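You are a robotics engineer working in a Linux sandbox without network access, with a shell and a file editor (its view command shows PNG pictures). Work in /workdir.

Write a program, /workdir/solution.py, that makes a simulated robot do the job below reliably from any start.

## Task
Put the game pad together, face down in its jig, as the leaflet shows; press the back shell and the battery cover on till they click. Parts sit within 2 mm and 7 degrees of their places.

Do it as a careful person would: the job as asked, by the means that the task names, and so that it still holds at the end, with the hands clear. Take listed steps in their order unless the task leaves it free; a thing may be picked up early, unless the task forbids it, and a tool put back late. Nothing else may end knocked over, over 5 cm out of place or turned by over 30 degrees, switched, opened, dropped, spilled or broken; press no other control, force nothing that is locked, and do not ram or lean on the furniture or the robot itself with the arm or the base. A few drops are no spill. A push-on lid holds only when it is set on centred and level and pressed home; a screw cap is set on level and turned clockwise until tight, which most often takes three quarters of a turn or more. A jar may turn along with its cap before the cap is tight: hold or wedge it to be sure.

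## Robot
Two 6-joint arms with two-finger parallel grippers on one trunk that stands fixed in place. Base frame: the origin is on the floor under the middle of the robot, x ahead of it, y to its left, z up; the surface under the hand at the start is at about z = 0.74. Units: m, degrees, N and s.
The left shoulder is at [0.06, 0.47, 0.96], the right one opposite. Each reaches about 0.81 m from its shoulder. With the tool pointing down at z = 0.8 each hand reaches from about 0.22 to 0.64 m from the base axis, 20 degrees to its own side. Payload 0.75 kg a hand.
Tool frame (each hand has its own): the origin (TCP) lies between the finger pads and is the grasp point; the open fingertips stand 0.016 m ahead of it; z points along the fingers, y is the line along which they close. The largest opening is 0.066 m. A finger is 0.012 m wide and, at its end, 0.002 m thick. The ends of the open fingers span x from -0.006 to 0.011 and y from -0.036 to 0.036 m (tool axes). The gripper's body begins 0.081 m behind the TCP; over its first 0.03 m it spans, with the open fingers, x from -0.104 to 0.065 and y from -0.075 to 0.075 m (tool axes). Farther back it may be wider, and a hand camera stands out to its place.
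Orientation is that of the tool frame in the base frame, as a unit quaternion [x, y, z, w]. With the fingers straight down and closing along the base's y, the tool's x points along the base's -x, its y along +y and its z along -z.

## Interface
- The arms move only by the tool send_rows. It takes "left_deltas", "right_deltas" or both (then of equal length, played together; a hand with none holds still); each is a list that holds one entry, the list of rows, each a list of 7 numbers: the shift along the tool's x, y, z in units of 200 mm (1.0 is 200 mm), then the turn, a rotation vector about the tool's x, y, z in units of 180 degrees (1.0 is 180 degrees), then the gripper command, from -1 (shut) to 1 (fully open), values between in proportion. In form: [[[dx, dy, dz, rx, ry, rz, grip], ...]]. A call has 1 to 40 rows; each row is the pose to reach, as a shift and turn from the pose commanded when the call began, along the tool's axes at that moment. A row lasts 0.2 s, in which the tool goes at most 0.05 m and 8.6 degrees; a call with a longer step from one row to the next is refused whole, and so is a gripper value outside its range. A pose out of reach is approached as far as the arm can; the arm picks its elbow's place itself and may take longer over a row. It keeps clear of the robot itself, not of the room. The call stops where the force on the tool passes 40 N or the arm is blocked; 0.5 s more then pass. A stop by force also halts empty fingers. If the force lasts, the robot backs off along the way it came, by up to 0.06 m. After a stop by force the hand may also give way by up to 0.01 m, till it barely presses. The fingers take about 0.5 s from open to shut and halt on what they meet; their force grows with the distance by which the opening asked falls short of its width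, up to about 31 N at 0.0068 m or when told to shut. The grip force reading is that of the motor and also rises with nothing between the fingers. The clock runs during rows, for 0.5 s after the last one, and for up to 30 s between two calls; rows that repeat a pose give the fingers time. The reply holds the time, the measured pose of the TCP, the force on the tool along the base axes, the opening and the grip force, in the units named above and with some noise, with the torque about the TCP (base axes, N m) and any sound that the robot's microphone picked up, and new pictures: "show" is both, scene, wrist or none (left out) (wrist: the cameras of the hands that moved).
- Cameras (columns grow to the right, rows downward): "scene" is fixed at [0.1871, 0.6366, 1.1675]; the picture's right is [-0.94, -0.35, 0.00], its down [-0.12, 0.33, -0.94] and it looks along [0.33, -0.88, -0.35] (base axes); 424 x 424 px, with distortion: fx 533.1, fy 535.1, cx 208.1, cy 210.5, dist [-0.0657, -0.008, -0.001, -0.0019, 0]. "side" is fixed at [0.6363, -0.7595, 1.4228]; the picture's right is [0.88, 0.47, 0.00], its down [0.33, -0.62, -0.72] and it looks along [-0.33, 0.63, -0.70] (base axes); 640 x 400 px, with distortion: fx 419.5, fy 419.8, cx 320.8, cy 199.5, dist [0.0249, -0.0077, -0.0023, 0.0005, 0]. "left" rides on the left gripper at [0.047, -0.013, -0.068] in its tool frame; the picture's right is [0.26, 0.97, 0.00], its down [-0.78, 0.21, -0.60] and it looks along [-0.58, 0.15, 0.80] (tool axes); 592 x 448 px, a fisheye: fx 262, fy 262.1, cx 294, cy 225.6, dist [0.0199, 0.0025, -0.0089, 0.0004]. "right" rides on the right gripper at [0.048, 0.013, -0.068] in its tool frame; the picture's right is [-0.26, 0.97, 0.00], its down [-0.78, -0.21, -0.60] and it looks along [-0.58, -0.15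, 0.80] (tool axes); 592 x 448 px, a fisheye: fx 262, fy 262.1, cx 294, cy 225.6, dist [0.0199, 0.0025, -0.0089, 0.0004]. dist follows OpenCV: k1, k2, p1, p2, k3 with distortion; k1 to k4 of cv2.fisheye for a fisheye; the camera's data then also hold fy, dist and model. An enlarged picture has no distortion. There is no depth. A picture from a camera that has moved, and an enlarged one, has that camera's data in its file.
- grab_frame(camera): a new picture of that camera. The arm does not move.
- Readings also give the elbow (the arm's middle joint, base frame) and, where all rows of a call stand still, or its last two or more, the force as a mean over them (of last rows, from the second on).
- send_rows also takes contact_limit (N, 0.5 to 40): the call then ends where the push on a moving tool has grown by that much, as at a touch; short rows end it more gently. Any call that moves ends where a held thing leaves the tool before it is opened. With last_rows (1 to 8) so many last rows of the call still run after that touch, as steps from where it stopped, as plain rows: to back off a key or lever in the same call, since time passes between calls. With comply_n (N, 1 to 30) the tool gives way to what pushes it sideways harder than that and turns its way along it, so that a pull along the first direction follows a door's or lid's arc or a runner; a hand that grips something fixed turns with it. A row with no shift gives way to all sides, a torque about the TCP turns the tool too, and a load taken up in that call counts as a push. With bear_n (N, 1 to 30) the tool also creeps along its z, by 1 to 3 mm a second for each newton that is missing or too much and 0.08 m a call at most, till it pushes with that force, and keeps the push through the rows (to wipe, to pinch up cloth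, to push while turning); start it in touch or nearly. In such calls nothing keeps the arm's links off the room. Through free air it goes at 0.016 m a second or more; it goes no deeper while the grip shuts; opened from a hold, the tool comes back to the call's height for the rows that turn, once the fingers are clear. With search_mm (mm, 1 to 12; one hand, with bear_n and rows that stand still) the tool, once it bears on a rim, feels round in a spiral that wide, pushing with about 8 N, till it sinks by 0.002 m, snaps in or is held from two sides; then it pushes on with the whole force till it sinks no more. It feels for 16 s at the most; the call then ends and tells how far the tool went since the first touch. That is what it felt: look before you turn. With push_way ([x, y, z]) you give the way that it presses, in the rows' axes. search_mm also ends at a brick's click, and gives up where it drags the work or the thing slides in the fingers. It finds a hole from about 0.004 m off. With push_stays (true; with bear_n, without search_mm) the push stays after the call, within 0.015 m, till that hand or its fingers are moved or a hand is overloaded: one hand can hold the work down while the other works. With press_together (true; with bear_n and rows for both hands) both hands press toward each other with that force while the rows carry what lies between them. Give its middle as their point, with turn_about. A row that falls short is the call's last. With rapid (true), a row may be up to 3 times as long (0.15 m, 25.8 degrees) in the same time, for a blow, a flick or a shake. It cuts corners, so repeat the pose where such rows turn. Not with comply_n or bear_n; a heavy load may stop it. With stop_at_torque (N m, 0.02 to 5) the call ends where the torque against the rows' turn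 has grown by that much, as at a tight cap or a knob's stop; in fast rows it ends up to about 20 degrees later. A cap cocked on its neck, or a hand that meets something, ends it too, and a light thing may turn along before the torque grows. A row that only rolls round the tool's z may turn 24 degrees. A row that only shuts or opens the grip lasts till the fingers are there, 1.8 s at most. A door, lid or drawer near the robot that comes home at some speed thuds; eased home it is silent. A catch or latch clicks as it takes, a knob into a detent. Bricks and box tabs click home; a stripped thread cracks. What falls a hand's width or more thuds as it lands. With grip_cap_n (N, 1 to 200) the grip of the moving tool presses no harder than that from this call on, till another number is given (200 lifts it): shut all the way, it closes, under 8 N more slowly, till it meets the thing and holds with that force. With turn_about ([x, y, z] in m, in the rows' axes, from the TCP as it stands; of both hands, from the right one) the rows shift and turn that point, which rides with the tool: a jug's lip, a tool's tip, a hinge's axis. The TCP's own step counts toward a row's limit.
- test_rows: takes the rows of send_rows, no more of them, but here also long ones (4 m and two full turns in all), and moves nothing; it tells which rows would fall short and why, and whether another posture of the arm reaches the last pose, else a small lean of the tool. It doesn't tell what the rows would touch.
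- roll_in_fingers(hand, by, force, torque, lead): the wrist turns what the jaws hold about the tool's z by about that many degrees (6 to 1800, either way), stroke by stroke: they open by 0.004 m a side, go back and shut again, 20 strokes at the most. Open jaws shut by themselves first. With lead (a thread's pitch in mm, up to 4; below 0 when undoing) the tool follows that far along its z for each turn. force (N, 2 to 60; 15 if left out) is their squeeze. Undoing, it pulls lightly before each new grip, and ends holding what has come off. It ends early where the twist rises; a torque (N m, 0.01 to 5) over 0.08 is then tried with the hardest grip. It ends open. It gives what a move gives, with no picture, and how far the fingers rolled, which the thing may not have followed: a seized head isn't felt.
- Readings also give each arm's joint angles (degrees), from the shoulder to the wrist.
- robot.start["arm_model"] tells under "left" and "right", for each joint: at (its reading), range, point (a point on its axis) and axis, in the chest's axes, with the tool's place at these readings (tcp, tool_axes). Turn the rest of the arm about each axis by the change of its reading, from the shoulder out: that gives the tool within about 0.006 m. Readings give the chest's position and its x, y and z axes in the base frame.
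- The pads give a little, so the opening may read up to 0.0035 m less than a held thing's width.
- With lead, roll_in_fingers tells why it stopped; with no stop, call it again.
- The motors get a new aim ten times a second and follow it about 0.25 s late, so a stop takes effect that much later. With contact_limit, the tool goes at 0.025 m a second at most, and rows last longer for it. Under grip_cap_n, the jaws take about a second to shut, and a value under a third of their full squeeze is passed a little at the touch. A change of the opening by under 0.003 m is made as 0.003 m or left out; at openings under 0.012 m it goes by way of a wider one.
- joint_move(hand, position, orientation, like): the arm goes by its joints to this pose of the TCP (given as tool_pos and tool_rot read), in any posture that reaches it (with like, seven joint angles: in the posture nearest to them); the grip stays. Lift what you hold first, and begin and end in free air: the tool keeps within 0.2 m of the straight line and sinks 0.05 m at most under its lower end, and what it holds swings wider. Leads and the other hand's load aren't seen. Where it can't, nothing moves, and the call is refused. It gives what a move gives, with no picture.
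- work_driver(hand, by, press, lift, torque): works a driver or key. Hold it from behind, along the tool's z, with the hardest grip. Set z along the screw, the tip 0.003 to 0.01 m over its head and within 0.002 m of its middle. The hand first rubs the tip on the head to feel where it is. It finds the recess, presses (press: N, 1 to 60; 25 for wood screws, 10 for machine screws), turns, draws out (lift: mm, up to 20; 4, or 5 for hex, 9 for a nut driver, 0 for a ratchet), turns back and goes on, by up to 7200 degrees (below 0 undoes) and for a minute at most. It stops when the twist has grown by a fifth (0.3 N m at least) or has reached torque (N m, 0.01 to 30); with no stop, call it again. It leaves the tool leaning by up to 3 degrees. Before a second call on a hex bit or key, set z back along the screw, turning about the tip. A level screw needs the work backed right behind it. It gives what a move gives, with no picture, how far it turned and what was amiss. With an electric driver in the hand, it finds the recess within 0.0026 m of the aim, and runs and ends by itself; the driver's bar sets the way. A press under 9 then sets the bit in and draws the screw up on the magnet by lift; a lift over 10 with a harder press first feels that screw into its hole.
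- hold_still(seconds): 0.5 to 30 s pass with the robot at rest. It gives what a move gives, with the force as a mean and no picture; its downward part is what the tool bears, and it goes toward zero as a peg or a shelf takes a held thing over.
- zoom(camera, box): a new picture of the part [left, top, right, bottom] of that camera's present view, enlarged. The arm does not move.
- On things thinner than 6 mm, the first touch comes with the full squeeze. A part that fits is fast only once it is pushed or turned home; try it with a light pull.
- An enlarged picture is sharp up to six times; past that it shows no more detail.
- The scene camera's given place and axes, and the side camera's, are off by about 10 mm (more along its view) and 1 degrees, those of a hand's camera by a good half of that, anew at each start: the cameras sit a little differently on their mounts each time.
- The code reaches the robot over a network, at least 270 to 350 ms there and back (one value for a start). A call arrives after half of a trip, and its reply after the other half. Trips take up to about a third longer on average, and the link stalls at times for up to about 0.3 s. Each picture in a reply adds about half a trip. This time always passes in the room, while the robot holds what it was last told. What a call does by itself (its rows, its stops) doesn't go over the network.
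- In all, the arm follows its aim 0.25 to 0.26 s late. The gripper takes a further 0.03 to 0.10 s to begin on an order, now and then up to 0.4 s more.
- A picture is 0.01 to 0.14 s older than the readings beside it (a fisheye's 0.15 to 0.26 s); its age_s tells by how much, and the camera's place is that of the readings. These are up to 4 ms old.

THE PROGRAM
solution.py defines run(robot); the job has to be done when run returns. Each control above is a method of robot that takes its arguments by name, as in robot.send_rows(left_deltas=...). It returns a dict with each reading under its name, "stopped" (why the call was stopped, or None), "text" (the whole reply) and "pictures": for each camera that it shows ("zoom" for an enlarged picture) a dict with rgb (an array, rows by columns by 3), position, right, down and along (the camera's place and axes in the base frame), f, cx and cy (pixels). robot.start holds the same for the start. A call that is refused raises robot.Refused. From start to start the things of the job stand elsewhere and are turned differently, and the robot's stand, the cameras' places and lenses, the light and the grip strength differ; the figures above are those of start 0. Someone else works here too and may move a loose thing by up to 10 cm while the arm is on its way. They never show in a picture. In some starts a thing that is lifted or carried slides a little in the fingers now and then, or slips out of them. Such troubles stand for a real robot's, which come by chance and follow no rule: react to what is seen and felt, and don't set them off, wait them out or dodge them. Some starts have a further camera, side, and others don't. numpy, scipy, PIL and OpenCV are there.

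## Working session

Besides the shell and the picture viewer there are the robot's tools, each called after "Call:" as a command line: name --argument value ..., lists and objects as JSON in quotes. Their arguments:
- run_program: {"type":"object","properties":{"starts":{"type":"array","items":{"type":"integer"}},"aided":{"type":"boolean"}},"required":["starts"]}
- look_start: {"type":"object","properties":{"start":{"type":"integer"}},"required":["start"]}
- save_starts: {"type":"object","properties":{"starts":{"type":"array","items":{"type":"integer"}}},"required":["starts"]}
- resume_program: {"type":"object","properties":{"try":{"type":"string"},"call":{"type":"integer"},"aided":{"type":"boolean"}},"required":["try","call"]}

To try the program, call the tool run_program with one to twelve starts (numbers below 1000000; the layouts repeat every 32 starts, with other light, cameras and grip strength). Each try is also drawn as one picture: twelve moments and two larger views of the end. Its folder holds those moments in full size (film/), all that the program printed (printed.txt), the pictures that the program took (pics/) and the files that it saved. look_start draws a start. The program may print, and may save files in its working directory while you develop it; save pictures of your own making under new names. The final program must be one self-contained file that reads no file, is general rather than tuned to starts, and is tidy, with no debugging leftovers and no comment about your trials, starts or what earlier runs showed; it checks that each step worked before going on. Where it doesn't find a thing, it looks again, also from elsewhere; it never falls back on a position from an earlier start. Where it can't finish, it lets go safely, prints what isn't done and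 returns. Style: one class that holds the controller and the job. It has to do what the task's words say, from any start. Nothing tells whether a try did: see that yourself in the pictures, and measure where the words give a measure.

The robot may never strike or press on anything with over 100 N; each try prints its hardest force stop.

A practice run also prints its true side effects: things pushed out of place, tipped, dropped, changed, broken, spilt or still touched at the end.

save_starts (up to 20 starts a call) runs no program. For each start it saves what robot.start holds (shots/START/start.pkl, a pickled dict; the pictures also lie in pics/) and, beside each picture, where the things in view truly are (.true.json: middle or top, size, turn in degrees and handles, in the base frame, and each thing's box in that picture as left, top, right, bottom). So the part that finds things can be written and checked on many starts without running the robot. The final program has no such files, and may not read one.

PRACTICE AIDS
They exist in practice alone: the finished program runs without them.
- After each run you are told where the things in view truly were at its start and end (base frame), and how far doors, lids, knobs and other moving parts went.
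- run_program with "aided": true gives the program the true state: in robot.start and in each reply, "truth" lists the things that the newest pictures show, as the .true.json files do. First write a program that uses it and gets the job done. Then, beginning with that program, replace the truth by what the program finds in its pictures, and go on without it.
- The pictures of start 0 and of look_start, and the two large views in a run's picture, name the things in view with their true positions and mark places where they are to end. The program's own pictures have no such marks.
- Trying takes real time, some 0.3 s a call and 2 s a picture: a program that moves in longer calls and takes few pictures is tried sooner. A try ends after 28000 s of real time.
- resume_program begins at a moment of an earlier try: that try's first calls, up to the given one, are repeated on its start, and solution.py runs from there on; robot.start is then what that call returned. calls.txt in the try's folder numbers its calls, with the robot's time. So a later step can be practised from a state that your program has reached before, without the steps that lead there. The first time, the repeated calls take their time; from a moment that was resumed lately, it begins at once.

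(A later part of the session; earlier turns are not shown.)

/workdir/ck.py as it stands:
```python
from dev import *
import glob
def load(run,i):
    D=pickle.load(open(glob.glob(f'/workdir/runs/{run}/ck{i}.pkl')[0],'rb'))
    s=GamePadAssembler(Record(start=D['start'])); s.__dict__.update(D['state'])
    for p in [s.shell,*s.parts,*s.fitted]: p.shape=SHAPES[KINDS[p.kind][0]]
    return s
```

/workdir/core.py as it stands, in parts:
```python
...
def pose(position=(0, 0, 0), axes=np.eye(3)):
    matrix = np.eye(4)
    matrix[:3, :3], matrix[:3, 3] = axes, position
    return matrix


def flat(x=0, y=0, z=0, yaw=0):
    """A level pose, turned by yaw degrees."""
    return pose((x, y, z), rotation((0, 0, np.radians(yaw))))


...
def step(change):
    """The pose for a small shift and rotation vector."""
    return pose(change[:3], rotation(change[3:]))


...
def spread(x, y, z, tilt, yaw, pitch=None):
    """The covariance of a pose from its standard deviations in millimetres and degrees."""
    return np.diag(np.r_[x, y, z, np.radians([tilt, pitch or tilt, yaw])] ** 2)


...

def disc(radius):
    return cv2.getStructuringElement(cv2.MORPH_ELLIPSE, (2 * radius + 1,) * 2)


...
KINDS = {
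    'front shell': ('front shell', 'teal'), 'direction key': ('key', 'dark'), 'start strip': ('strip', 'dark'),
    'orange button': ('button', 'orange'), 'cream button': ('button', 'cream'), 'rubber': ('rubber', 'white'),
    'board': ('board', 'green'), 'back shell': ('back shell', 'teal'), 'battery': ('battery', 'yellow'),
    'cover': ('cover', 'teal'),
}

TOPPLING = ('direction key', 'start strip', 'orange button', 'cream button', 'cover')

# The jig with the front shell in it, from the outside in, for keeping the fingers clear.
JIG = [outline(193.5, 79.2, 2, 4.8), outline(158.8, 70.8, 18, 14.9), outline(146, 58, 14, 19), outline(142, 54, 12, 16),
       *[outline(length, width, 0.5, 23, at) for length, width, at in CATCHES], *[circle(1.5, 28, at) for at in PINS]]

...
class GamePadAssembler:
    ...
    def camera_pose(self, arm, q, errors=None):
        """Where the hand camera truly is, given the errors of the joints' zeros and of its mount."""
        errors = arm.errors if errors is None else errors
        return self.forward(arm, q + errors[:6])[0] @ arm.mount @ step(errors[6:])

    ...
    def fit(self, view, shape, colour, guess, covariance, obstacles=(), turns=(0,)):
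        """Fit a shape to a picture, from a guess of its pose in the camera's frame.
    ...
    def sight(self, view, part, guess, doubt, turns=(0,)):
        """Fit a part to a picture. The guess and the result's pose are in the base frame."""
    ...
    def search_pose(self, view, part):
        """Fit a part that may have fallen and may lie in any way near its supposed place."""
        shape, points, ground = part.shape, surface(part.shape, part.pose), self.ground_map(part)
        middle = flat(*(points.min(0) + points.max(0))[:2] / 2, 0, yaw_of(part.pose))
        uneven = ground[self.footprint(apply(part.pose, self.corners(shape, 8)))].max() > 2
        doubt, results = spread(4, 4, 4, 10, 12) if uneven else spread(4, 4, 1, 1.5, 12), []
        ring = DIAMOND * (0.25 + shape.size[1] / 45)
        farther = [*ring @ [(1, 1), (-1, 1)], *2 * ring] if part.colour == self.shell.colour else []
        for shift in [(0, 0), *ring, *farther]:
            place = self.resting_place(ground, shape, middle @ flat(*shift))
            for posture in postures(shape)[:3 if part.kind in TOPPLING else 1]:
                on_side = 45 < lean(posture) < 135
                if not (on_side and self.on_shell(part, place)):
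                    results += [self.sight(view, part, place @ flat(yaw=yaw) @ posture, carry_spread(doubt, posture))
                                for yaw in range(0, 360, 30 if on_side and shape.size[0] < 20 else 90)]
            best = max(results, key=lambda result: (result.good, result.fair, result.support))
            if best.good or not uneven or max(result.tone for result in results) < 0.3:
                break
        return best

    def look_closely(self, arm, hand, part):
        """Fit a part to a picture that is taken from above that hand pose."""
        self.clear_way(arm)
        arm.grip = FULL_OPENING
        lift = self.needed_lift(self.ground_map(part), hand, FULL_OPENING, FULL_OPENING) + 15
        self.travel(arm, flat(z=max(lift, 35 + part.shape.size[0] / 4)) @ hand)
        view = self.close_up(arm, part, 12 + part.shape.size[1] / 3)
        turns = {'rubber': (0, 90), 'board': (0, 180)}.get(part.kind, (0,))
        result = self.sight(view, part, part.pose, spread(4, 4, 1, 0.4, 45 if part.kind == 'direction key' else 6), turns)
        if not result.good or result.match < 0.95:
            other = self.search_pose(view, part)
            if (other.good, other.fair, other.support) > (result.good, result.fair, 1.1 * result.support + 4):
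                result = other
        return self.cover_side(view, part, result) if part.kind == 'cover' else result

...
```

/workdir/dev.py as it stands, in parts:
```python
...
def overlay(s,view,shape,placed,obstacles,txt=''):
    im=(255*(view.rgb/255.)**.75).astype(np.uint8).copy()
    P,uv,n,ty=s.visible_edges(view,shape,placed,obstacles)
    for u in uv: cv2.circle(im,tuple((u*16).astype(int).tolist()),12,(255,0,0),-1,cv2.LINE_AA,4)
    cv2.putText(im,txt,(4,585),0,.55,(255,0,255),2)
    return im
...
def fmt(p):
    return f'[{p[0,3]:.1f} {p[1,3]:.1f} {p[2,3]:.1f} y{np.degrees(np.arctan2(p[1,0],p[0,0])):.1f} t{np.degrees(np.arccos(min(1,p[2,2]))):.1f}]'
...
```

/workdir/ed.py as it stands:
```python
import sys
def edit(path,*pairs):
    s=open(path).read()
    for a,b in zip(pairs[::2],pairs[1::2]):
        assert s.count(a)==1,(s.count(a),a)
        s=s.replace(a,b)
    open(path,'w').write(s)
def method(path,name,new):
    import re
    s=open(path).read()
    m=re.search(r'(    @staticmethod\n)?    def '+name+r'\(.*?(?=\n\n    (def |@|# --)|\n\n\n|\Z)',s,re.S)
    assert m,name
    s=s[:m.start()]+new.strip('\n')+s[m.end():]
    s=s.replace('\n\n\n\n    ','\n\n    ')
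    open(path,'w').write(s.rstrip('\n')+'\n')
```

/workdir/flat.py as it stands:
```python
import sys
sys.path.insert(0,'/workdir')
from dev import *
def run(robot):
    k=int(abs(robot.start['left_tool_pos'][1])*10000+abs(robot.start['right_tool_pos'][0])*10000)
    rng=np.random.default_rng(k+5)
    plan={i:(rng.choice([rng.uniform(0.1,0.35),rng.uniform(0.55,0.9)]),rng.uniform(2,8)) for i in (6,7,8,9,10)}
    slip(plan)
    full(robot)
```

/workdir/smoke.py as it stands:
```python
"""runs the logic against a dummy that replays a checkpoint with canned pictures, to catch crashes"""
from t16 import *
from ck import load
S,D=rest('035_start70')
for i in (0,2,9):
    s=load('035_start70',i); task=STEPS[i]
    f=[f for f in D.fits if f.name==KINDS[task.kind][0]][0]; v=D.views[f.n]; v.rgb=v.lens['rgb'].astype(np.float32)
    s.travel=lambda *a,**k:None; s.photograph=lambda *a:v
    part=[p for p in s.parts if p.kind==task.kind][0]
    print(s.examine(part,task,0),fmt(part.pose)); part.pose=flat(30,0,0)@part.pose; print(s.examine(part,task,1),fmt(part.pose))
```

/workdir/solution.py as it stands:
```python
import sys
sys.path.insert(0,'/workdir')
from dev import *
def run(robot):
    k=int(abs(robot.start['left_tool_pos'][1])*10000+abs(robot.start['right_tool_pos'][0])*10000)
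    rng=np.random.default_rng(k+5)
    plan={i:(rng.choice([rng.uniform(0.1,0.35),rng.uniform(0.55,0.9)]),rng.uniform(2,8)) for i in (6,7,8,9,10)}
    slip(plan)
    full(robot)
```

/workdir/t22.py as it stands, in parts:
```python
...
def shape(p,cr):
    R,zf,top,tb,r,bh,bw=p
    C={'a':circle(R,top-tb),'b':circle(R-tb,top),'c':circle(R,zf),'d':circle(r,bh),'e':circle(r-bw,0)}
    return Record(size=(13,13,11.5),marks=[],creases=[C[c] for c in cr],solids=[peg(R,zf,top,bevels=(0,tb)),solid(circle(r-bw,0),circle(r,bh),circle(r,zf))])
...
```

View /workdir/pics/m1.png

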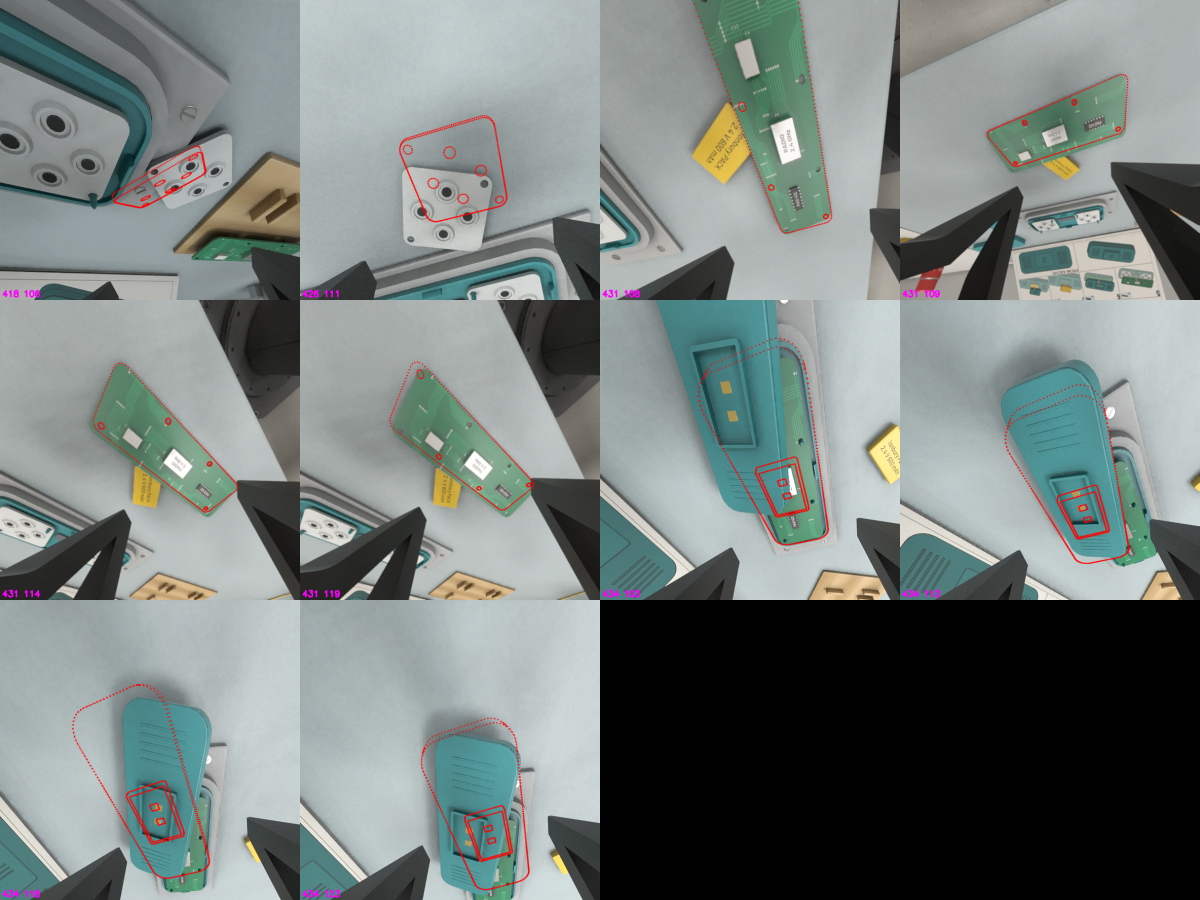

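```bash
cd /workdir && cat > t62.py <<'EOF'
from ck import *
import sys
out=pickle.load(open('lost.pkl','rb')); ims=[]
def climb(self,view,part,best):
    length,width,_=part.shape.size
    changes=np.diag([0.12*length,0.25*width,6,0.3,min(0.3,16/length),min(0.4,30/length)])
    turns={'rubber':(0,90),'board':(0,180)}.get(part.kind,(0,))
    for k in range(6):
        if best.match>0.92 and best.good or best.tone<0.3: break
        tries=[self.sight(view,part,best.pose@step(change),spread(4,4,4,10,12),turns) for change in [np.zeros(6),*changes,*-changes]]
        other=max(tries,key=lambda r:(r.good,r.fair,r.support))
        if (other.good,other.fair,other.support)<(best.good,best.fair,best.support+3): break
        best=other; print('    ',k,fmt(best.pose),best.good,round(best.match,2),round(best.tone,2),round(best.support))
    return best
for run,i,name,xy,close,wide in out:
    s=load(run,i); s.parts=[p for p in s.parts if p.kind!=name]
    for v,g in close:
        if norm(g[:2,3]-xy[:2])>65: continue
        v.rgb=v.lens['rgb'].astype(np.float32); v.arm=s.arms[v.arm.name=='right']
        part=Record(kind=name,shape=SHAPES[KINDS[name][0]],colour=KINDS[name][1],pose=g); t=time.time()
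        r=s.search_pose(v,part); t=time.time(); r=climb(s,v,part,r); print(run[-3:],v.n,'from',round(norm(g[:2,3]-xy[:2])),fmt(r.pose),'off',round(norm(r.pose[:2,3]-xy[:2]),1),r.good,round(r.match,2),round(r.tone,2),round(r.support),f'{time.time()-t:.0f}s')
        cam=s.camera_pose(v.arm,v.q); ims.append(cv2.resize(overlay(s,v,part.shape,inv(cam)@r.pose,[],f'{run[-3:]} {v.n}'),(300,300),interpolation=cv2.INTER_AREA))
while len(ims)%4: ims.append(ims[0]*0)
cv2.imwrite('pics/m1.png',np.vstack([np.hstack(ims[k:k+4]) for k in range(0,len(ims),4)])[...,::-1])
EOF
timeout 560 python t62.py
```

```text
     0 [480.9 49.3 752.0 y-127.9 t29.5] False 0.71 0.68 198
     1 [479.1 47.8 754.4 y-66.6 t29.2] False 0.74 0.62 226
     2 [473.9 45.5 758.2 y23.7 t28.4] False 0.73 0.61 231
     3 [474.0 45.6 758.0 y114.6 t28.5] False 0.76 0.61 252
     4 [474.1 45.7 758.0 y114.5 t28.5] False 0.76 0.61 258
418 106 from 14 [474.1 45.7 758.0 y114.5 t28.5] off 18.0 False 0.76 0.61 258 40s
     0 [397.6 -62.6 742.2 y-179.7 t19.3] False 0.62 0.35 122
     1 [399.1 -63.6 742.2 y-88.3 t44.6] False 0.65 0.44 155
     2 [399.1 -63.6 742.2 y-88.2 t44.7] False 0.66 0.44 164
426 111 from 19 [399.1 -63.6 742.2 y-88.2 t44.7] off 15.9 False 0.66 0.44 164 32s
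     0 [316.0 -124.2 746.2 y-86.8 t13.8] True 0.99 1.0 204
431 108 from 2 [316.0 -124.2 746.2 y-86.8 t13.8] off 2.2 True 0.99 1.0 204 2s
     0 [316.0 -124.3 745.9 y-86.9 t14.9] True 0.98 1.0 247
431 109 from 1 [316.0 -124.3 745.9 y-86.9 t14.9] off 2.3 True 0.98 1.0 247 2s
     0 [315.7 -124.0 746.1 y-86.8 t14.2] True 1.0 1.0 250
431 114 from 3 [315.7 -124.0 746.1 y-86.8 t14.2] off 2.0 True 1.0 1.0 250 2s
     0 [316.5 -124.4 746.0 y-86.7 t14.2] True 0.98 1.0 235
431 119 from 7 [316.5 -124.4 746.0 y-86.7 t14.2] off 2.5 True 0.98 1.0 235 2s
434 103 from 54 [481.5 -154.8 762.3 y91.3 t13.8] off 52.5 False 0.63 0.65 214 9s
     0 [497.5 -199.9 761.3 y-100.3 t19.3] False 0.67 0.9 283
     1 [497.4 -196.0 759.7 y-100.7 t21.5] False 0.73 0.88 374
     2 [495.4 -207.7 757.9 y-100.7 t20.9] True 0.97 1.0 772
434 113 from 6 [495.4 -207.7 757.9 y-100.7 t20.9] off 2.9 True 0.97 1.0 772 26s
     0 [496.7 -215.0 765.0 y-98.8 t9.0] False 0.72 0.79 362
     1 [495.2 -207.8 756.9 y-100.7 t12.3] False 0.8 1.0 467
     2 [495.2 -207.7 757.8 y-100.7 t21.1] True 0.97 1.0 775
434 118 from 19 [495.2 -207.7 757.8 y-100.7 t21.1] off 2.8 True 0.97 1.0 775 30s
     0 [483.4 -214.5 763.5 y-80.0 t7.6] False 0.68 0.56 287
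     1 [484.2 -213.9 761.6 y-81.6 t9.0] False 0.68 0.61 297
     2 [498.5 -211.0 760.9 y-99.1 t8.6] False 0.76 0.85 422
     3 [495.1 -207.6 758.0 y-100.7 t20.3] True 0.88 1.0 615
     4 [495.1 -207.5 757.9 y-100.8 t21.5] True 0.93 1.0 708
434 123 from 30 [495.1 -207.5 757.9 y-100.8 t21.5] off 2.6 True 0.93 1.0 708 52s
```

```bash
cd /workdir && python - <<'EOF'
from ed import edit
edit('core.py', """            if best.good or not uneven or max(result.tone for result in results) < 0.3:
                break
        return best
""", """            if best.good or not uneven or max(result.tone for result in results) < 0.3:
                break
        return best if part.kind in TOPPLING else self.improve(view, part, best)

    def improve(self, view, part, best):
        \"\"\"Try the poses round a poor fit, as long as that leads to a better one. The part may lean on something.\"\"\"
        length, width = part.shape.size[:2]
        changes = np.diag([0.12 * length, 0.25 * width, 6, 0.3, min(0.3, 16 / length), min(0.4, 30 / length)])
        for _ in range(6):
            if best.tone < 0.3 or best.good and best.match > 0.92:
                break
            other = max((self.sight(view, part, best.pose @ step(change), spread(4, 4, 4, 10, 12), LIKE_TURNS[part.kind])
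                         for change in [np.zeros(6), *changes, *-changes]), key=merit)
            if merit(other) < (best.good, best.fair, best.support + 3):
                break
            best = other
        return best
""",
"""            best = max(results, key=lambda result: (result.good, result.fair, result.support))
""", """            best = max(results, key=merit)
""",
"""        turns = {'rubber': (0, 90), 'board': (0, 180)}.get(part.kind, (0,))
        result = self.sight(view, part, part.pose, spread(4, 4, 1, 0.4, 45 if part.kind == 'direction key' else 6), turns)
""", """        doubt = spread(4, 4, 1, 0.4, 45 if part.kind == 'direction key' else 6)
        result = self.sight(view, part, part.pose, doubt, LIKE_TURNS[part.kind])
""",
"""            if (other.good, other.fair, other.support) > (result.good, result.fair, 1.1 * result.support + 4):
""", """            if merit(other) > (result.good, result.fair, 1.1 * result.support + 4):
""",
"""TOPPLING = ('direction key', 'start strip', 'orange button', 'cream button', 'cover')
""", """TOPPLING = ('direction key', 'start strip', 'orange button', 'cream button', 'cover')

# The turns at which a part has the same outline, though its holes lie elsewhere.
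LIKE_TURNS = dict.fromkeys(KINDS, (0,)) | {'rubber': (0, 90), 'board': (0, 180)}
""",
"""def disc(radius):
""", """def merit(fit):
    return fit.good, fit.fair, fit.support


def disc(radius):
""")
EOF
python -V; python smoke.py; awk 'length>125' core.py; cp flat.py solution.py; df -h . | tail -1
```

```text
Python 3.13.15
True [343.3 38.1 739.6 y-112.5 t0.1]
False [373.3 38.1 739.6 y-112.5 t0.1]
True [290.4 -107.7 740.1 y-44.4 t0.2]
False [320.4 -107.7 740.1 y-44.4 t0.2]
True [489.6 -282.7 739.5 y-28.3 t0.0]
True [489.6 -282.8 739.4 y151.7 t0.1]
            aims = [arm.aim] * 15 + [flat(*place) @ arm.aim for place in np.linspace((0, 0), shift, int(norm(shift) / 3) + 1)]
/dev/vda        252G   39G   43G  48% /
```

```bash
cd /workdir && python - <<'EOF'
from ed import edit
edit('core.py', """            aims = [arm.aim] * 15 + [flat(*place) @ arm.aim for place in np.linspace((0, 0), shift, int(norm(shift) / 3) + 1)]
""", """            places = np.linspace((0, 0), shift, int(norm(shift) / 3) + 1)
            aims = [arm.aim] * 15 + [flat(*place) @ arm.aim for place in places]
""")
EOF
cp core.py old/core_063.py; cat solution.py; cat sm.sh lc.sh
```

```text
import sys
sys.path.insert(0,'/workdir')
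from dev import *
def run(robot):
    k=int(abs(robot.start['left_tool_pos'][1])*10000+abs(robot.start['right_tool_pos'][0])*10000)
    rng=np.random.default_rng(k+5)
    plan={i:(rng.choice([rng.uniform(0.1,0.35),rng.uniform(0.55,0.9)]),rng.uniform(2,8)) for i in (6,7,8,9,10)}
    slip(plan)
    full(robot)
for r in runs/$1*; do echo -n "#### $r $(tail -1 $r/printed.txt | cut -c1-100)"; sed -n '/=====/,$p' $r/log.txt | grep -v "stops so far: ., the hardest at .. N'.$" | grep -E "=====|False|TEXT|PRESS|SEARCH_POSE|spare|none|None|SEATING|PROBE" | awk '/=====/{printf " |%s ",substr($4,1,4);r=0;next} /PROBE.*stir/{printf "s";next} /PROBE/{printf "p";next} /heard: snap/{printf "*";next} /PRESS/{printf ($4=="None"?"t":"P");next} /spare/{if(!r)printf "R";r=1;next} /SEATING True/{printf ".";next} {printf " <%s>",substr($0,1,70)}' | tr -s ' '; echo; done
# lc.sh RUN STEP : recovery log of one step
sed -n "/===== $2 /,/===== $(($2+1)) /p" runs/$1/log.txt | grep -E "TEXT|PLAN|EXAMINE|SEARCH|UNKNOWN|PICK_UP|INSERT|LAY_DOWN|PRESS|SLIDE|SEATING|HELD False" | grep -v "stops so far" | sed -E 's/(orange|cream) b(utton)?//g; s/direction key|directio|start strip|start st|back shell|cover|rubber//g; s/ off \[[^]]*\]//; s/chg \[[^]]*\]//; s/SEARCH_POSE/SP/; s/UNKNOWN_PARTS/UP/; s/EXAMINE/EX/; s/False/F/; s/True/T/; s/([0-9][0-9]|t[0-9]|y-?[0-9]|\[-?[0-9]| -?[1-9])\.[0-9]+/\1/g' | awk '{t=$1;$1=""} {printf "%s;",substr($0,1,95)}' | tr -s ' ' | sed -E 's/( UP;)+/ UP;/g' | cut -c1-${3:-1100}; echo
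```

Call:
run_program --starts '[418,421,426,428,431,434,449,451,454,457,462,467]'

```text
start 418: the program ran to its end; ended at 1181 s after 400 calls; force stops 0; side effects: none; picture: runs/063_start418/film.png
truly, at the start (base frame, m): orange pad button middle [0.359, -0.017, 0.746], turned 171.0 degrees; cream pad button middle [0.395, 0.028, 0.746], turned -18.0 degrees; cream pad button middle [0.289, -0.125, 0.746], turned -164.0 degrees; orange pad button middle [0.397, -0.112, 0.746], turned 178.0 degrees; direction key middle [0.342, -0.08, 0.746], turned 138.0 degrees; start key strip middle [0.602, 0.076, 0.745], turned -114.0 degrees; contact rubber middle [0.468, 0.214, 0.756], turned -84.0 degrees; contact rubber middle [0.477, 0.139, 0.756], turned -84.0 degrees; pad circuit board middle [0.533, 0.183, 0.758], turned -84.0 degrees; battery pack middle [0.363, 0.122, 0.744], turned 73.0 degrees; back shell middle [0.402, -0.248, 0.749], turned 169.0 degrees; battery cover middle [0.587, -0.325, 0.746], turned -16.0 degrees; front shell middle [0.475, -0.05, 0.759], turned -90.0 degrees; ribbed rest middle [0.503, 0.18, 0.747], turned -84.0 degrees; alcohol bottle middle [0.375, -0.432, 0.783], turned -80.0 degrees; polish bottle middle [0.3, -0.432, 0.776], turned -95.0 degrees
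truly, at the end (base frame, m): orange pad button middle [0.463, -0.092, 0.753], turned 138.0 degrees; cream pad button middle [0.475, -0.104, 0.753], turned -1.0 degrees; cream pad button middle [0.487, -0.092, 0.753], turned -165.0 degrees; orange pad button middle [0.475, -0.08, 0.753], turned 147.0 degrees; direction key middle [0.475, -0.008, 0.753], turned 90.0 degrees; start key strip middle [0.469, -0.05, 0.753], turned 90.0 degrees; contact rubber middle [0.468, 0.216, 0.756], turned -85.0 degrees; contact rubber middle [0.475, 0.064, 0.745], turned -138.0 degrees; pad circuit board middle [0.532, 0.184, 0.758], turned -84.0 degrees; battery pack middle [0.363, 0.122, 0.744], turned 73.0 degrees; back shell middle [0.402, -0.248, 0.749], turned 169.0 degrees; battery cover middle [0.587, -0.325, 0.746], turned -16.0 degrees; ribbed rest middle [0.502, 0.181, 0.747], turned -85.0 degrees; front shell middle [0.475, -0.05, 0.759], turned -90.0 degrees; polish bottle middle [0.3, -0.432, 0.776], turned -95.0 degrees; alcohol bottle middle [0.375, -0.432, 0.783], turned -80.0 degrees
FAILED the rubber cannot be brought into its place 1180.8

start 421: the program ran to its end; ended at 1221 s after 464 calls; force stops 0; side effects: none; picture: runs/063_start421/film.png
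truly, at the start (base frame, m): orange pad button middle [0.436, 0.048, 0.746], turned -137.0 degrees; cream pad button middle [0.292, -0.162, 0.746], turned -65.0 degrees; cream pad button middle [0.424, -0.38, 0.746], turned 78.0 degrees; orange pad button middle [0.533, -0.123, 0.746], turned -171.0 degrees; direction key middle [0.359, -0.156, 0.746], turned -31.0 degrees; start key strip middle [0.596, -0.129, 0.745], turned -70.0 degrees; contact rubber middle [0.509, 0.171, 0.756], turned -91.0 degrees; contact rubber middle [0.508, 0.095, 0.756], turned -91.0 degrees; pad circuit board middle [0.569, 0.133, 0.758], turned -91.0 degrees; battery pack middle [0.352, -0.002, 0.744], turned 8.0 degrees; back shell middle [0.574, -0.334, 0.749], turned 106.0 degrees; battery cover middle [0.476, -0.279, 0.746], turned -4.0 degrees; front shell middle [0.475, -0.1, 0.759], turned -90.0 degrees; ribbed rest middle [0.539, 0.133, 0.747], turned -91.0 degrees; yellow lead middle [0.372, 0.381, 0.743]; yellow plug middle [0.484, 0.347, 0.746], turned -90.0 degrees
truly, at the end (base frame, m): orange pad button middle [0.475, -0.13, 0.753], turned -179.0 degrees; cream pad button middle [0.487, -0.142, 0.753], turned -36.0 degrees; cream pad button middle [0.475, -0.154, 0.753], turned 171.0 degrees; orange pad button middle [0.463, -0.142, 0.753], turned -121.0 degrees; direction key middle [0.475, -0.058, 0.753], turned 0.0 degrees; start key strip middle [0.469, -0.1, 0.753], turned -90.0 degrees; contact rubber middle [0.475, -0.142, 0.761], turned -90.0 degrees; contact rubber middle [0.475, -0.058, 0.761], turned -180.0 degrees; pad circuit board middle [0.475, -0.1, 0.766], turned -90.0 degrees; battery pack middle [0.475, -0.1, 0.778], turned -90.0 degrees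; back shell middle [0.475, -0.1, 0.768], turned -90.0 degrees; battery cover middle [0.475, -0.1, 0.779], turned 90.0 degrees; yellow lead middle [0.372, 0.381, 0.743]; polish bottle middle [0.3, -0.482, 0.776], turned -95.0 degrees; alcohol bottle middle [0.375, -0.482, 0.783], turned -80.0 degrees; swab tube middle [0.455, -0.481, 0.783], turned -85.0 degrees
done 1211.8

start 426: the program ran to its end; ended at 1144 s after 441 calls; force stops 0; side effects: none; picture: runs/063_start426/film.png
truly, at the start (base frame, m): orange pad button middle [0.333, -0.306, 0.746], turned -36.0 degrees; cream pad button middle [0.605, -0.249, 0.746], turned -89.0 degrees; cream pad button middle [0.391, -0.373, 0.746], turned -147.0 degrees; orange pad button middle [0.387, -0.091, 0.746], turned 171.0 degrees; direction key middle [0.378, -0.046, 0.746], turned -174.0 degrees; start key strip middle [0.388, -0.289, 0.745], turned 98.0 degrees; contact rubber middle [0.514, 0.162, 0.756], turned -88.0 degrees; contact rubber middle [0.516, 0.086, 0.756], turned -88.0 degrees; pad circuit board middle [0.576, 0.126, 0.758], turned -88.0 degrees; battery pack middle [0.305, 0.054, 0.744], turned -28.0 degrees; back shell middle [0.505, -0.269, 0.749], turned -174.0 degrees; battery cover middle [0.381, 0.07, 0.746], turned -35.0 degrees; front shell middle [0.475, -0.1, 0.759], turned -90.0 degrees; ribbed rest middle [0.546, 0.125, 0.747], turned -88.0 degrees; yellow lead middle [0.372, 0.381, 0.743]
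truly, at the end (base frame, m): orange pad button middle [0.463, -0.142, 0.753], turned -48.0 degrees; cream pad button middle [0.475, -0.154, 0.753], turned -131.0 degrees; cream pad button middle [0.487, -0.141, 0.753], turned 165.0 degrees; orange pad button middle [0.475, -0.13, 0.753], turned 144.0 degrees; direction key middle [0.475, -0.058, 0.753], turned -180.0 degrees; start key strip middle [0.469, -0.1, 0.753], turned 90.0 degrees; contact rubber middle [0.475, -0.058, 0.761], turned 180.0 degrees; contact rubber middle [0.475, -0.142, 0.761], turned -90.0 degrees; pad circuit board middle [0.474, -0.099, 0.766], turned -90.0 degrees; battery pack middle [0.475, -0.1, 0.778], turned -90.0 degrees; back shell middle [0.475, -0.1, 0.768], turned -90.0 degrees; battery cover middle [0.475, -0.1, 0.779], turned -90.0 degrees; yellow lead middle [0.372, 0.381, 0.743]; polish bottle middle [0.3, -0.482, 0.776], turned -95.0 degrees; alcohol bottle middle [0.375, -0.482, 0.783], turned -80.0 degrees; swab tube middle [0.455, -0.481, 0.783], turned -85.0 degrees
done 1135.5

start 428: the program ran to its end; ended at 1239 s after 469 calls; force stops 0; side effects: none; picture: runs/063_start428/film.png
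truly, at the start (base frame, m): orange pad button middle [0.405, -0.068, 0.746], turned 121.0 degrees; cream pad button middle [0.37, -0.052, 0.746], turned -11.0 degrees; cream pad button middle [0.33, -0.337, 0.746], turned -109.0 degrees; orange pad button middle [0.594, -0.033, 0.746], turned -127.0 degrees; direction key middle [0.332, -0.124, 0.746], turned 66.0 degrees; start key strip middle [0.556, -0.095, 0.745], turned -60.0 degrees; contact rubber middle [0.394, 0.187, 0.756], turned -122.0 degrees; contact rubber middle [0.354, 0.122, 0.756], turned -122.0 degrees; pad circuit board middle [0.426, 0.122, 0.758], turned -122.0 degrees; battery pack middle [0.372, -0.272, 0.744], turned -11.0 degrees; back shell middle [0.53, -0.337, 0.749], turned -54.0 degrees; battery cover middle [0.3, -0.254, 0.746], turned 63.0 degrees; ribbed rest middle [0.4, 0.138, 0.747], turned -122.0 degrees; front shell middle [0.475, -0.1, 0.759], turned -90.0 degrees; yellow lead middle [0.372, 0.381, 0.743]; yellow plug middle [0.484, 0.347, 0.746], turned -90.0 degrees
truly, at the end (base frame, m): orange pad button middle [0.475, -0.13, 0.753], turned 92.0 degrees; cream pad button middle [0.487, -0.142, 0.753], turned 47.0 degrees; cream pad button middle [0.475, -0.154, 0.753], turned -17.0 degrees; orange pad button middle [0.463, -0.142, 0.753], turned -80.0 degrees; direction key middle [0.475, -0.058, 0.753], turned 91.0 degrees; start key strip middle [0.469, -0.1, 0.753], turned -90.0 degrees; contact rubber middle [0.476, -0.058, 0.761], turned -180.0 degrees; contact rubber middle [0.474, -0.142, 0.761], turned 90.0 degrees; pad circuit board middle [0.474, -0.1, 0.766], turned -90.0 degrees; battery pack middle [0.475, -0.1, 0.778], turned -90.0 degrees;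 back shell middle [0.475, -0.1, 0.768], turned 90.0 degrees; battery cover middle [0.475, -0.1, 0.779], turned 90.0 degrees; yellow lead middle [0.372, 0.381, 0.743]; polish bottle middle [0.3, -0.482, 0.776], turned -95.0 degrees; alcohol bottle middle [0.375, -0.482, 0.783], turned -80.0 degrees; swab tube middle [0.455, -0.481, 0.783], turned -85.0 degrees
done 1230.2

start 431: the program ran to its end; ended at 444 s after 163 calls; force stops 0; side effects: none; picture: runs/063_start431/film.png
truly, at the start (base frame, m): orange pad button middle [0.561, -0.173, 0.746], turned 59.0 degrees; cream pad button middle [0.405, -0.086, 0.746], turned -166.0 degrees; cream pad button middle [0.573, -0.092, 0.746], turned -138.0 degrees; orange pad button middle [0.546, -0.241, 0.746], turned 14.0 degrees; direction key middle [0.376, -0.274, 0.746], turned 27.0 degrees; start key strip middle [0.451, -0.421, 0.745], turned -110.0 degrees; contact rubber middle [0.491, 0.111, 0.756], turned -81.0 degrees; contact rubber middle [0.503, 0.036, 0.756], turned -81.0 degrees; pad circuit board middle [0.557, 0.083, 0.758], turned -81.0 degrees; battery pack middle [0.354, -0.126, 0.744], turned 31.0 degrees; back shell middle [0.564, -0.366, 0.749], turned -83.0 degrees; battery cover middle [0.452, -0.284, 0.746], turned -85.0 degrees; front shell middle [0.475, -0.15, 0.759], turned -90.0 degrees; ribbed rest middle [0.528, 0.079, 0.747], turned -81.0 degrees; yellow plug middle [0.484, 0.297, 0.746], turned -90.0 degrees; yellow lead middle [0.372, 0.331, 0.743]
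truly, at the end (base frame, m): orange pad button middle [0.561, -0.173, 0.746], turned 59.0 degrees; cream pad button middle [0.405, -0.086, 0.746], turned -166.0 degrees; cream pad button middle [0.573, -0.092, 0.746], turned -138.0 degrees; orange pad button middle [0.546, -0.241, 0.746], turned 14.0 degrees; direction key middle [0.475, -0.108, 0.753], turned 90.0 degrees; start key strip middle [0.355, -0.285, 0.745], turned 30.0 degrees; contact rubber middle [0.491, 0.111, 0.756], turned -81.0 degrees; contact rubber middle [0.503, 0.036, 0.756], turned -81.0 degrees; pad circuit board middle [0.557, 0.083, 0.758], turned -81.0 degrees; battery pack middle [0.354, -0.126, 0.744], turned 31.0 degrees; back shell middle [0.564, -0.366, 0.749], turned -83.0 degrees; battery cover middle [0.452, -0.284, 0.746], turned -85.0 degrees; front shell middle [0.475, -0.15, 0.759], turned -90.0 degrees; yellow lead middle [0.372, 0.331, 0.743]; alcohol bottle middle [0.375, -0.532, 0.783], turned -80.0 degrees; polish bottle middle [0.3, -0.532, 0.776], turned -95.0 degrees
FAILED the start strip cannot be brought into its place 442.9

start 434: the program ran to its end; ended at 1329 s after 492 calls; force stops 0; side effects: none; picture: runs/063_start434/film.png
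truly, at the start (base frame, m): orange pad button middle [0.582, -0.133, 0.746], turned -52.0 degrees; cream pad button middle [0.334, -0.252, 0.746], turned 161.0 degrees; cream pad button middle [0.374, -0.039, 0.746], turned -28.0 degrees; orange pad button middle [0.304, -0.274, 0.746], turned 4.0 degrees; direction key middle [0.396, -0.206, 0.746], turned -167.0 degrees; start key strip middle [0.289, -0.088, 0.745], turned 107.0 degrees; contact rubber middle [0.43, 0.142, 0.756], turned -118.0 degrees; contact rubber middle [0.395, 0.075, 0.756], turned -118.0 degrees; pad circuit board middle [0.466, 0.08, 0.758], turned -118.0 degrees; battery pack middle [0.382, -0.138, 0.744], turned 122.0 degrees; back shell middle [0.521, -0.352, 0.749], turned 94.0 degrees; battery cover middle [0.312, -0.163, 0.746], turned 103.0 degrees; ribbed rest middle [0.44, 0.094, 0.747], turned -118.0 degrees; front shell middle [0.475, -0.15, 0.759], turned -90.0 degrees; swab tube middle [0.455, -0.531, 0.783], turned -85.0 degrees; alcohol bottle middle [0.375, -0.532, 0.783], turned -80.0 degrees
truly, at the end (base frame, m): orange pad button middle [0.463, -0.192, 0.753], turned -3.0 degrees; cream pad button middle [0.487, -0.192, 0.753], turned 84.0 degrees; cream pad button middle [0.475, -0.204, 0.753], turned -74.0 degrees; orange pad button middle [0.475, -0.18, 0.753], turned -9.0 degrees; direction key middle [0.475, -0.108, 0.753], turned -180.0 degrees; start key strip middle [0.469, -0.15, 0.753], turned 90.0 degrees; contact rubber middle [0.475, -0.108, 0.761], turned -180.0 degrees; contact rubber middle [0.475, -0.192, 0.761], turned -90.0 degrees; pad circuit board middle [0.475, -0.15, 0.766], turned -90.0 degrees; battery pack middle [0.475, -0.15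, 0.778], turned 90.0 degrees; back shell middle [0.475, -0.15, 0.768], turned 90.0 degrees; battery cover middle [0.475, -0.15, 0.779], turned 90.0 degrees; yellow lead middle [0.372, 0.331, 0.743]; yellow plug middle [0.484, 0.297, 0.746], turned -90.0 degrees; polish bottle middle [0.3, -0.532, 0.776], turned -95.0 degrees; yellow plug middle [0.49, 0.363, 0.746], turned -90.0 degrees
done 1321.0

start 449: the program ran to its end; ended at 1477 s after 565 calls; force stops 0; side effects: none; picture: runs/063_start449/film.png
truly, at the start (base frame, m): orange pad button middle [0.426, -0.303, 0.746], turned 79.0 degrees; cream pad button middle [0.382, -0.089, 0.746], turned 119.0 degrees; cream pad button middle [0.407, -0.209, 0.746], turned -23.0 degrees; orange pad button middle [0.683, -0.296, 0.746], turned 16.0 degrees; direction key middle [0.467, 0.002, 0.746], turned -24.0 degrees; start key strip middle [0.579, -0.268, 0.745], turned -152.0 degrees; contact rubber middle [0.532, 0.175, 0.756], turned -83.0 degrees; contact rubber middle [0.541, 0.099, 0.756], turned -83.0 degrees; pad circuit board middle [0.597, 0.144, 0.758], turned -83.0 degrees; battery pack middle [0.487, -0.076, 0.744], turned 93.0 degrees; back shell middle [0.485, -0.207, 0.749], turned 90.0 degrees; battery cover middle [0.587, -0.357, 0.746], turned -32.0 degrees; ribbed rest middle [0.567, 0.141, 0.747], turned -83.0 degrees; polish bottle middle [0.4, -0.482, 0.776], turned -95.0 degrees; front shell middle [0.575, -0.1, 0.759], turned -90.0 degrees; alcohol bottle middle [0.475, -0.482, 0.783], turned -80.0 degrees
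truly, at the end (base frame, m): orange pad button middle [0.575, -0.13, 0.753], turned 1.0 degrees; cream pad button middle [0.587, -0.142, 0.753], turned 113.0 degrees; cream pad button middle [0.575, -0.154, 0.753], turned -39.0 degrees; orange pad button middle [0.563, -0.142, 0.753], turned 93.0 degrees; direction key middle [0.575, -0.058, 0.753], turned 0.0 degrees; start key strip middle [0.569, -0.1, 0.753], turned -91.0 degrees; contact rubber middle [0.575, -0.058, 0.761], turned -180.0 degrees; contact rubber middle [0.575, -0.142, 0.761], turned 90.0 degrees; pad circuit board middle [0.575, -0.1, 0.766], turned -90.0 degrees; battery pack middle [0.575, -0.1, 0.778], turned 90.0 degrees; back shell middle [0.575, -0.1, 0.768], turned 90.0 degrees; battery cover middle [0.575, -0.1, 0.779], turned 90.0 degrees; polish bottle middle [0.4, -0.482, 0.776], turned -95.0 degrees; yellow lead middle [0.472, 0.381, 0.743]; alcohol bottle middle [0.475, -0.482, 0.783], turned -80.0 degrees; swab tube middle [0.555, -0.481, 0.783], turned -85.0 degrees
done 1467.2

start 451: the program ran to its end; ended at 1665 s after 636 calls; force stops 0; side effects: none; picture: runs/063_start451/film.png
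truly, at the start (base frame, m): orange pad button middle [0.588, 0.037, 0.746], turned 149.0 degrees; cream pad button middle [0.671, -0.364, 0.746], turned -62.0 degrees; cream pad button middle [0.351, -0.114, 0.746], turned -8.0 degrees; orange pad button middle [0.422, -0.236, 0.746], turned -84.0 degrees; direction key middle [0.403, 0.134, 0.746], turned 104.0 degrees; start key strip middle [0.602, -0.138, 0.745], turned -158.0 degrees; contact rubber middle [0.501, 0.185, 0.756], turned -78.0 degrees; contact rubber middle [0.518, 0.111, 0.756], turned -78.0 degrees; pad circuit board middle [0.569, 0.161, 0.758], turned -78.0 degrees; battery pack middle [0.403, -0.3, 0.744], turned 35.0 degrees; back shell middle [0.537, -0.281, 0.749], turned 4.0 degrees; battery cover middle [0.412, 0.056, 0.746], turned 126.0 degrees; alcohol bottle middle [0.425, -0.482, 0.783], turned -80.0 degrees; polish bottle middle [0.35, -0.482, 0.776], turned -95.0 degrees; swab tube middle [0.505, -0.481, 0.783], turned -85.0 degrees; front shell middle [0.525, -0.1, 0.759], turned -90.0 degrees
truly, at the end (base frame, m): orange pad button middle [0.513, -0.142, 0.753], turned 166.0 degrees; cream pad button middle [0.525, -0.154, 0.753], turned 12.0 degrees; cream pad button middle [0.537, -0.142, 0.753], turned -3.0 degrees; orange pad button middle [0.525, -0.13, 0.753], turned -94.0 degrees; direction key middle [0.525, -0.058, 0.753], turned 90.0 degrees; start key strip middle [0.519, -0.1, 0.753], turned 89.0 degrees; contact rubber middle [0.525, -0.058, 0.761], turned 0.0 degrees; contact rubber middle [0.525, -0.142, 0.761], turned -90.0 degrees; pad circuit board middle [0.525, -0.1, 0.766], turned -90.0 degrees; battery pack middle [0.525, -0.1, 0.778], turned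 90.0 degrees; back shell middle [0.525, -0.1, 0.768], turned 90.0 degrees; battery cover middle [0.525, -0.1, 0.779], turned 90.0 degrees; polish bottle middle [0.35, -0.482, 0.776], turned -95.0 degrees; yellow lead middle [0.422, 0.381, 0.743]; alcohol bottle middle [0.425, -0.482, 0.783], turned -80.0 degrees; swab tube middle [0.505, -0.481, 0.783], turned -85.0 degrees
done 1655.7

start 454: the program ran to its end; ended at 2299 s after 720 calls; force stops 0; side effects: none; picture: runs/063_start454/film.png
truly, at the start (base frame, m): orange pad button middle [0.355, -0.115, 0.746], turned 148.0 degrees; cream pad button middle [0.376, 0.181, 0.746], turned -37.0 degrees; cream pad button middle [0.292, -0.064, 0.746], turned -71.0 degrees; orange pad button middle [0.291, -0.105, 0.746], turned -25.0 degrees; direction key middle [0.342, 0.044, 0.746], turned 159.0 degrees; start key strip middle [0.444, 0.148, 0.745], turned 91.0 degrees; contact rubber middle [0.516, 0.256, 0.756], turned -88.0 degrees; contact rubber middle [0.52, 0.18, 0.756], turned -88.0 degrees; pad circuit board middle [0.579, 0.221, 0.758], turned -88.0 degrees; battery pack middle [0.573, 0.055, 0.744], turned -10.0 degrees; back shell middle [0.492, -0.276, 0.749], turned 152.0 degrees; battery cover middle [0.403, 0.244, 0.746], turned 132.0 degrees; front shell middle [0.475, 0.0, 0.759], turned -90.0 degrees; ribbed rest middle [0.549, 0.219, 0.747], turned -88.0 degrees; alcohol bottle middle [0.375, -0.382, 0.783], turned -80.0 degrees; polish bottle middle [0.3, -0.382, 0.776], turned -95.0 degrees
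truly, at the end (base frame, m): orange pad button middle [0.463, -0.042, 0.753], turned 135.0 degrees; cream pad button middle [0.475, -0.054, 0.753], turned 61.0 degrees; cream pad button middle [0.487, -0.042, 0.753], turned -97.0 degrees; orange pad button middle [0.475, -0.03, 0.753], turned -116.0 degrees; direction key middle [0.475, 0.042, 0.753], turned 90.0 degrees; start key strip middle [0.469, 0.0, 0.753], turned 89.0 degrees; contact rubber middle [0.475, 0.042, 0.761], turned -180.0 degrees; contact rubber middle [0.475, -0.042, 0.761], turned 90.0 degrees; pad circuit board middle [0.476, 0.001, 0.766], turned -90.0 degrees; battery pack middle [0.475, 0.0, 0.778], turned -90.0 degrees; back shell middle [0.475, 0.0, 0.768], turned -90.0 degrees; battery cover middle [0.475, 0.0, 0.779], turned 90.0 degrees; polish bottle middle [0.3, -0.382, 0.776], turned -95.0 degrees; alcohol bottle middle [0.375, -0.382, 0.783], turned -80.0 degrees; swab tube middle [0.455, -0.381, 0.783], turned -85.0 degrees; yellow lead middle [0.372, 0.481, 0.743]
done 2289.2

start 457: the program ran to its end; ended at 1268 s after 495 calls; force stops 0; side effects: none; picture: runs/063_start457/film.png
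truly, at the start (base frame, m): orange pad button middle [0.342, 0.035, 0.746], turned 94.0 degrees; cream pad button middle [0.401, -0.094, 0.746], turned -21.0 degrees; cream pad button middle [0.325, -0.032, 0.746], turned 127.0 degrees; orange pad button middle [0.351, -0.222, 0.746], turned -109.0 degrees; direction key middle [0.393, -0.176, 0.746], turned 76.0 degrees; start key strip middle [0.37, -0.04, 0.745], turned 47.0 degrees; contact rubber middle [0.502, 0.17, 0.756], turned -86.0 degrees; contact rubber middle [0.507, 0.094, 0.756], turned -86.0 degrees; pad circuit board middle [0.565, 0.136, 0.758], turned -86.0 degrees; battery pack middle [0.378, 0.195, 0.744], turned -38.0 degrees; back shell middle [0.544, -0.264, 0.749], turned 53.0 degrees; battery cover middle [0.578, -0.02, 0.746], turned -140.0 degrees; front shell middle [0.475, -0.05, 0.759], turned -90.0 degrees; ribbed rest middle [0.535, 0.134, 0.747], turned -86.0 degrees; alcohol bottle middle [0.375, -0.432, 0.783], turned -80.0 degrees; swab tube middle [0.455, -0.431, 0.783], turned -85.0 degrees
truly, at the end (base frame, m): orange pad button middle [0.475, -0.08, 0.753], turned 57.0 degrees; cream pad button middle [0.475, -0.104, 0.753], turned 6.0 degrees; cream pad button middle [0.486, -0.092, 0.753], turned 162.0 degrees; orange pad button middle [0.463, -0.092, 0.753], turned -97.0 degrees; direction key middle [0.475, -0.008, 0.753], turned 0.0 degrees; start key strip middle [0.469, -0.05, 0.753], turned -89.0 degrees; contact rubber middle [0.475, -0.092, 0.761], turned -90.0 degrees; contact rubber middle [0.476, -0.008, 0.761], turned -180.0 degrees; pad circuit board middle [0.475, -0.05, 0.766], turned -90.0 degrees; battery pack middle [0.475, -0.05, 0.778],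 turned -90.0 degrees; back shell middle [0.475, -0.05, 0.768], turned 90.0 degrees; battery cover middle [0.475, -0.05, 0.779], turned -90.0 degrees; polish bottle middle [0.3, -0.432, 0.776], turned -95.0 degrees; alcohol bottle middle [0.375, -0.432, 0.783], turned -80.0 degrees; yellow lead middle [0.372, 0.431, 0.743]; swab tube middle [0.455, -0.431, 0.783], turned -85.0 degrees
done 1258.6

start 462: the program ran to its end; ended at 1250 s after 460 calls; force stops 0; side effects: none; picture: runs/063_start462/film.png
truly, at the start (base frame, m): orange pad button middle [0.398, -0.016, 0.746], turned -64.0 degrees; cream pad button middle [0.372, -0.096, 0.746], turned 138.0 degrees; cream pad button middle [0.386, 0.017, 0.746], turned 94.0 degrees; orange pad button middle [0.297, -0.124, 0.746], turned -133.0 degrees; direction key middle [0.505, 0.387, 0.746], turned 116.0 degrees; start key strip middle [0.299, 0.084, 0.745], turned -178.0 degrees; contact rubber middle [0.489, 0.296, 0.756], turned -90.0 degrees; contact rubber middle [0.489, 0.22, 0.756], turned -90.0 degrees; pad circuit board middle [0.55, 0.258, 0.758], turned -90.0 degrees; battery pack middle [0.391, 0.204, 0.744], turned 69.0 degrees; back shell middle [0.529, -0.127, 0.749], turned 29.0 degrees; battery cover middle [0.392, -0.169, 0.746], turned -88.0 degrees; ribbed rest middle [0.52, 0.258, 0.747], turned -90.0 degrees; front shell middle [0.475, 0.05, 0.759], turned -90.0 degrees; polish bottle middle [0.3, -0.332, 0.776], turned -95.0 degrees; alcohol bottle middle [0.375, -0.332, 0.783], turned -80.0 degrees
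truly, at the end (base frame, m): orange pad button middle [0.463, 0.008, 0.753], turned -22.0 degrees; cream pad button middle [0.487, 0.008, 0.753], turned 134.0 degrees; cream pad button middle [0.475, -0.004, 0.753], turned 105.0 degrees; orange pad button middle [0.475, 0.02, 0.753], turned -104.0 degrees; direction key middle [0.475, 0.092, 0.753], turned 0.0 degrees; start key strip middle [0.469, 0.05, 0.753], turned -90.0 degrees; contact rubber middle [0.475, 0.093, 0.761], turned 180.0 degrees; contact rubber middle [0.475, 0.008, 0.761], turned -90.0 degrees; pad circuit board middle [0.475, 0.05, 0.766], turned -90.0 degrees; battery pack middle [0.475, 0.05, 0.778], turned 90.0 degrees; back shell middle [0.475, 0.05, 0.768], turned 90.0 degrees; battery cover middle [0.475, 0.05, 0.779], turned -90.0 degrees; polish bottle middle [0.3, -0.332, 0.776], turned -95.0 degrees; alcohol bottle middle [0.375, -0.332, 0.783], turned -80.0 degrees; swab tube middle [0.455, -0.331, 0.783], turned -85.0 degrees; contact spray can middle [0.535, -0.33, 0.792], turned -105.0 degrees
done 1240.9

start 467: the program ran to its end; ended at 4058 s after 1543 calls; force stops 0; side effects: none; picture: runs/063_start467/film.png
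truly, at the start (base frame, m): orange pad button middle [0.559, 0.118, 0.746], turned 163.0 degrees; cream pad button middle [0.399, 0.009, 0.746], turned -118.0 degrees; cream pad button middle [0.511, -0.199, 0.746], turned -47.0 degrees; orange pad button middle [0.433, -0.126, 0.746], turned 105.0 degrees; direction key middle [0.344, 0.036, 0.746], turned -16.0 degrees; start key strip middle [0.356, 0.259, 0.745], turned 177.0 degrees; contact rubber middle [0.426, 0.311, 0.756], turned -83.0 degrees; contact rubber middle [0.436, 0.235, 0.756], turned -83.0 degrees; pad circuit board middle [0.491, 0.281, 0.758], turned -83.0 degrees; battery pack middle [0.31, -0.217, 0.744], turned -51.0 degrees; back shell middle [0.578, -0.116, 0.749], turned 95.0 degrees; battery cover middle [0.329, 0.136, 0.746], turned 64.0 degrees; polish bottle middle [0.3, -0.332, 0.776], turned -95.0 degrees; alcohol bottle middle [0.375, -0.332, 0.783], turned -80.0 degrees; swab tube middle [0.455, -0.331, 0.783], turned -85.0 degrees; front shell middle [0.475, 0.05, 0.759], turned -90.0 degrees
truly, at the end (base frame, m): orange pad button middle [0.463, 0.008, 0.753], turned 114.0 degrees; cream pad button middle [0.487, 0.008, 0.753], turned -138.0 degrees; cream pad button middle [0.475, -0.004, 0.753], turned 12.0 degrees; orange pad button middle [0.475, 0.02, 0.753], turned 72.0 degrees; direction key middle [0.475, 0.092, 0.753], turned -90.0 degrees; start key strip middle [0.469, 0.05, 0.753], turned -91.0 degrees; contact rubber middle [0.475, 0.092, 0.761], turned 180.0 degrees; contact rubber middle [0.475, 0.008, 0.761], turned 89.0 degrees; pad circuit board middle [0.475, 0.013, 0.769], turned 92.0 degrees; battery pack middle [0.31, -0.217, 0.744], turned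 -51.0 degrees; back shell middle [0.358, 0.038, 0.749], turned 105.0 degrees; battery cover middle [0.327, 0.141, 0.746], turned 64.0 degrees; front shell middle [0.475, 0.05, 0.759], turned -90.0 degrees; polish bottle middle [0.3, -0.332, 0.776], turned -95.0 degrees; alcohol bottle middle [0.375, -0.332, 0.783], turned -80.0 degrees; swab tube middle [0.455, -0.331, 0.783], turned -85.0 degrees
FAILED the back shell cannot be brought into its place 4057.7
```

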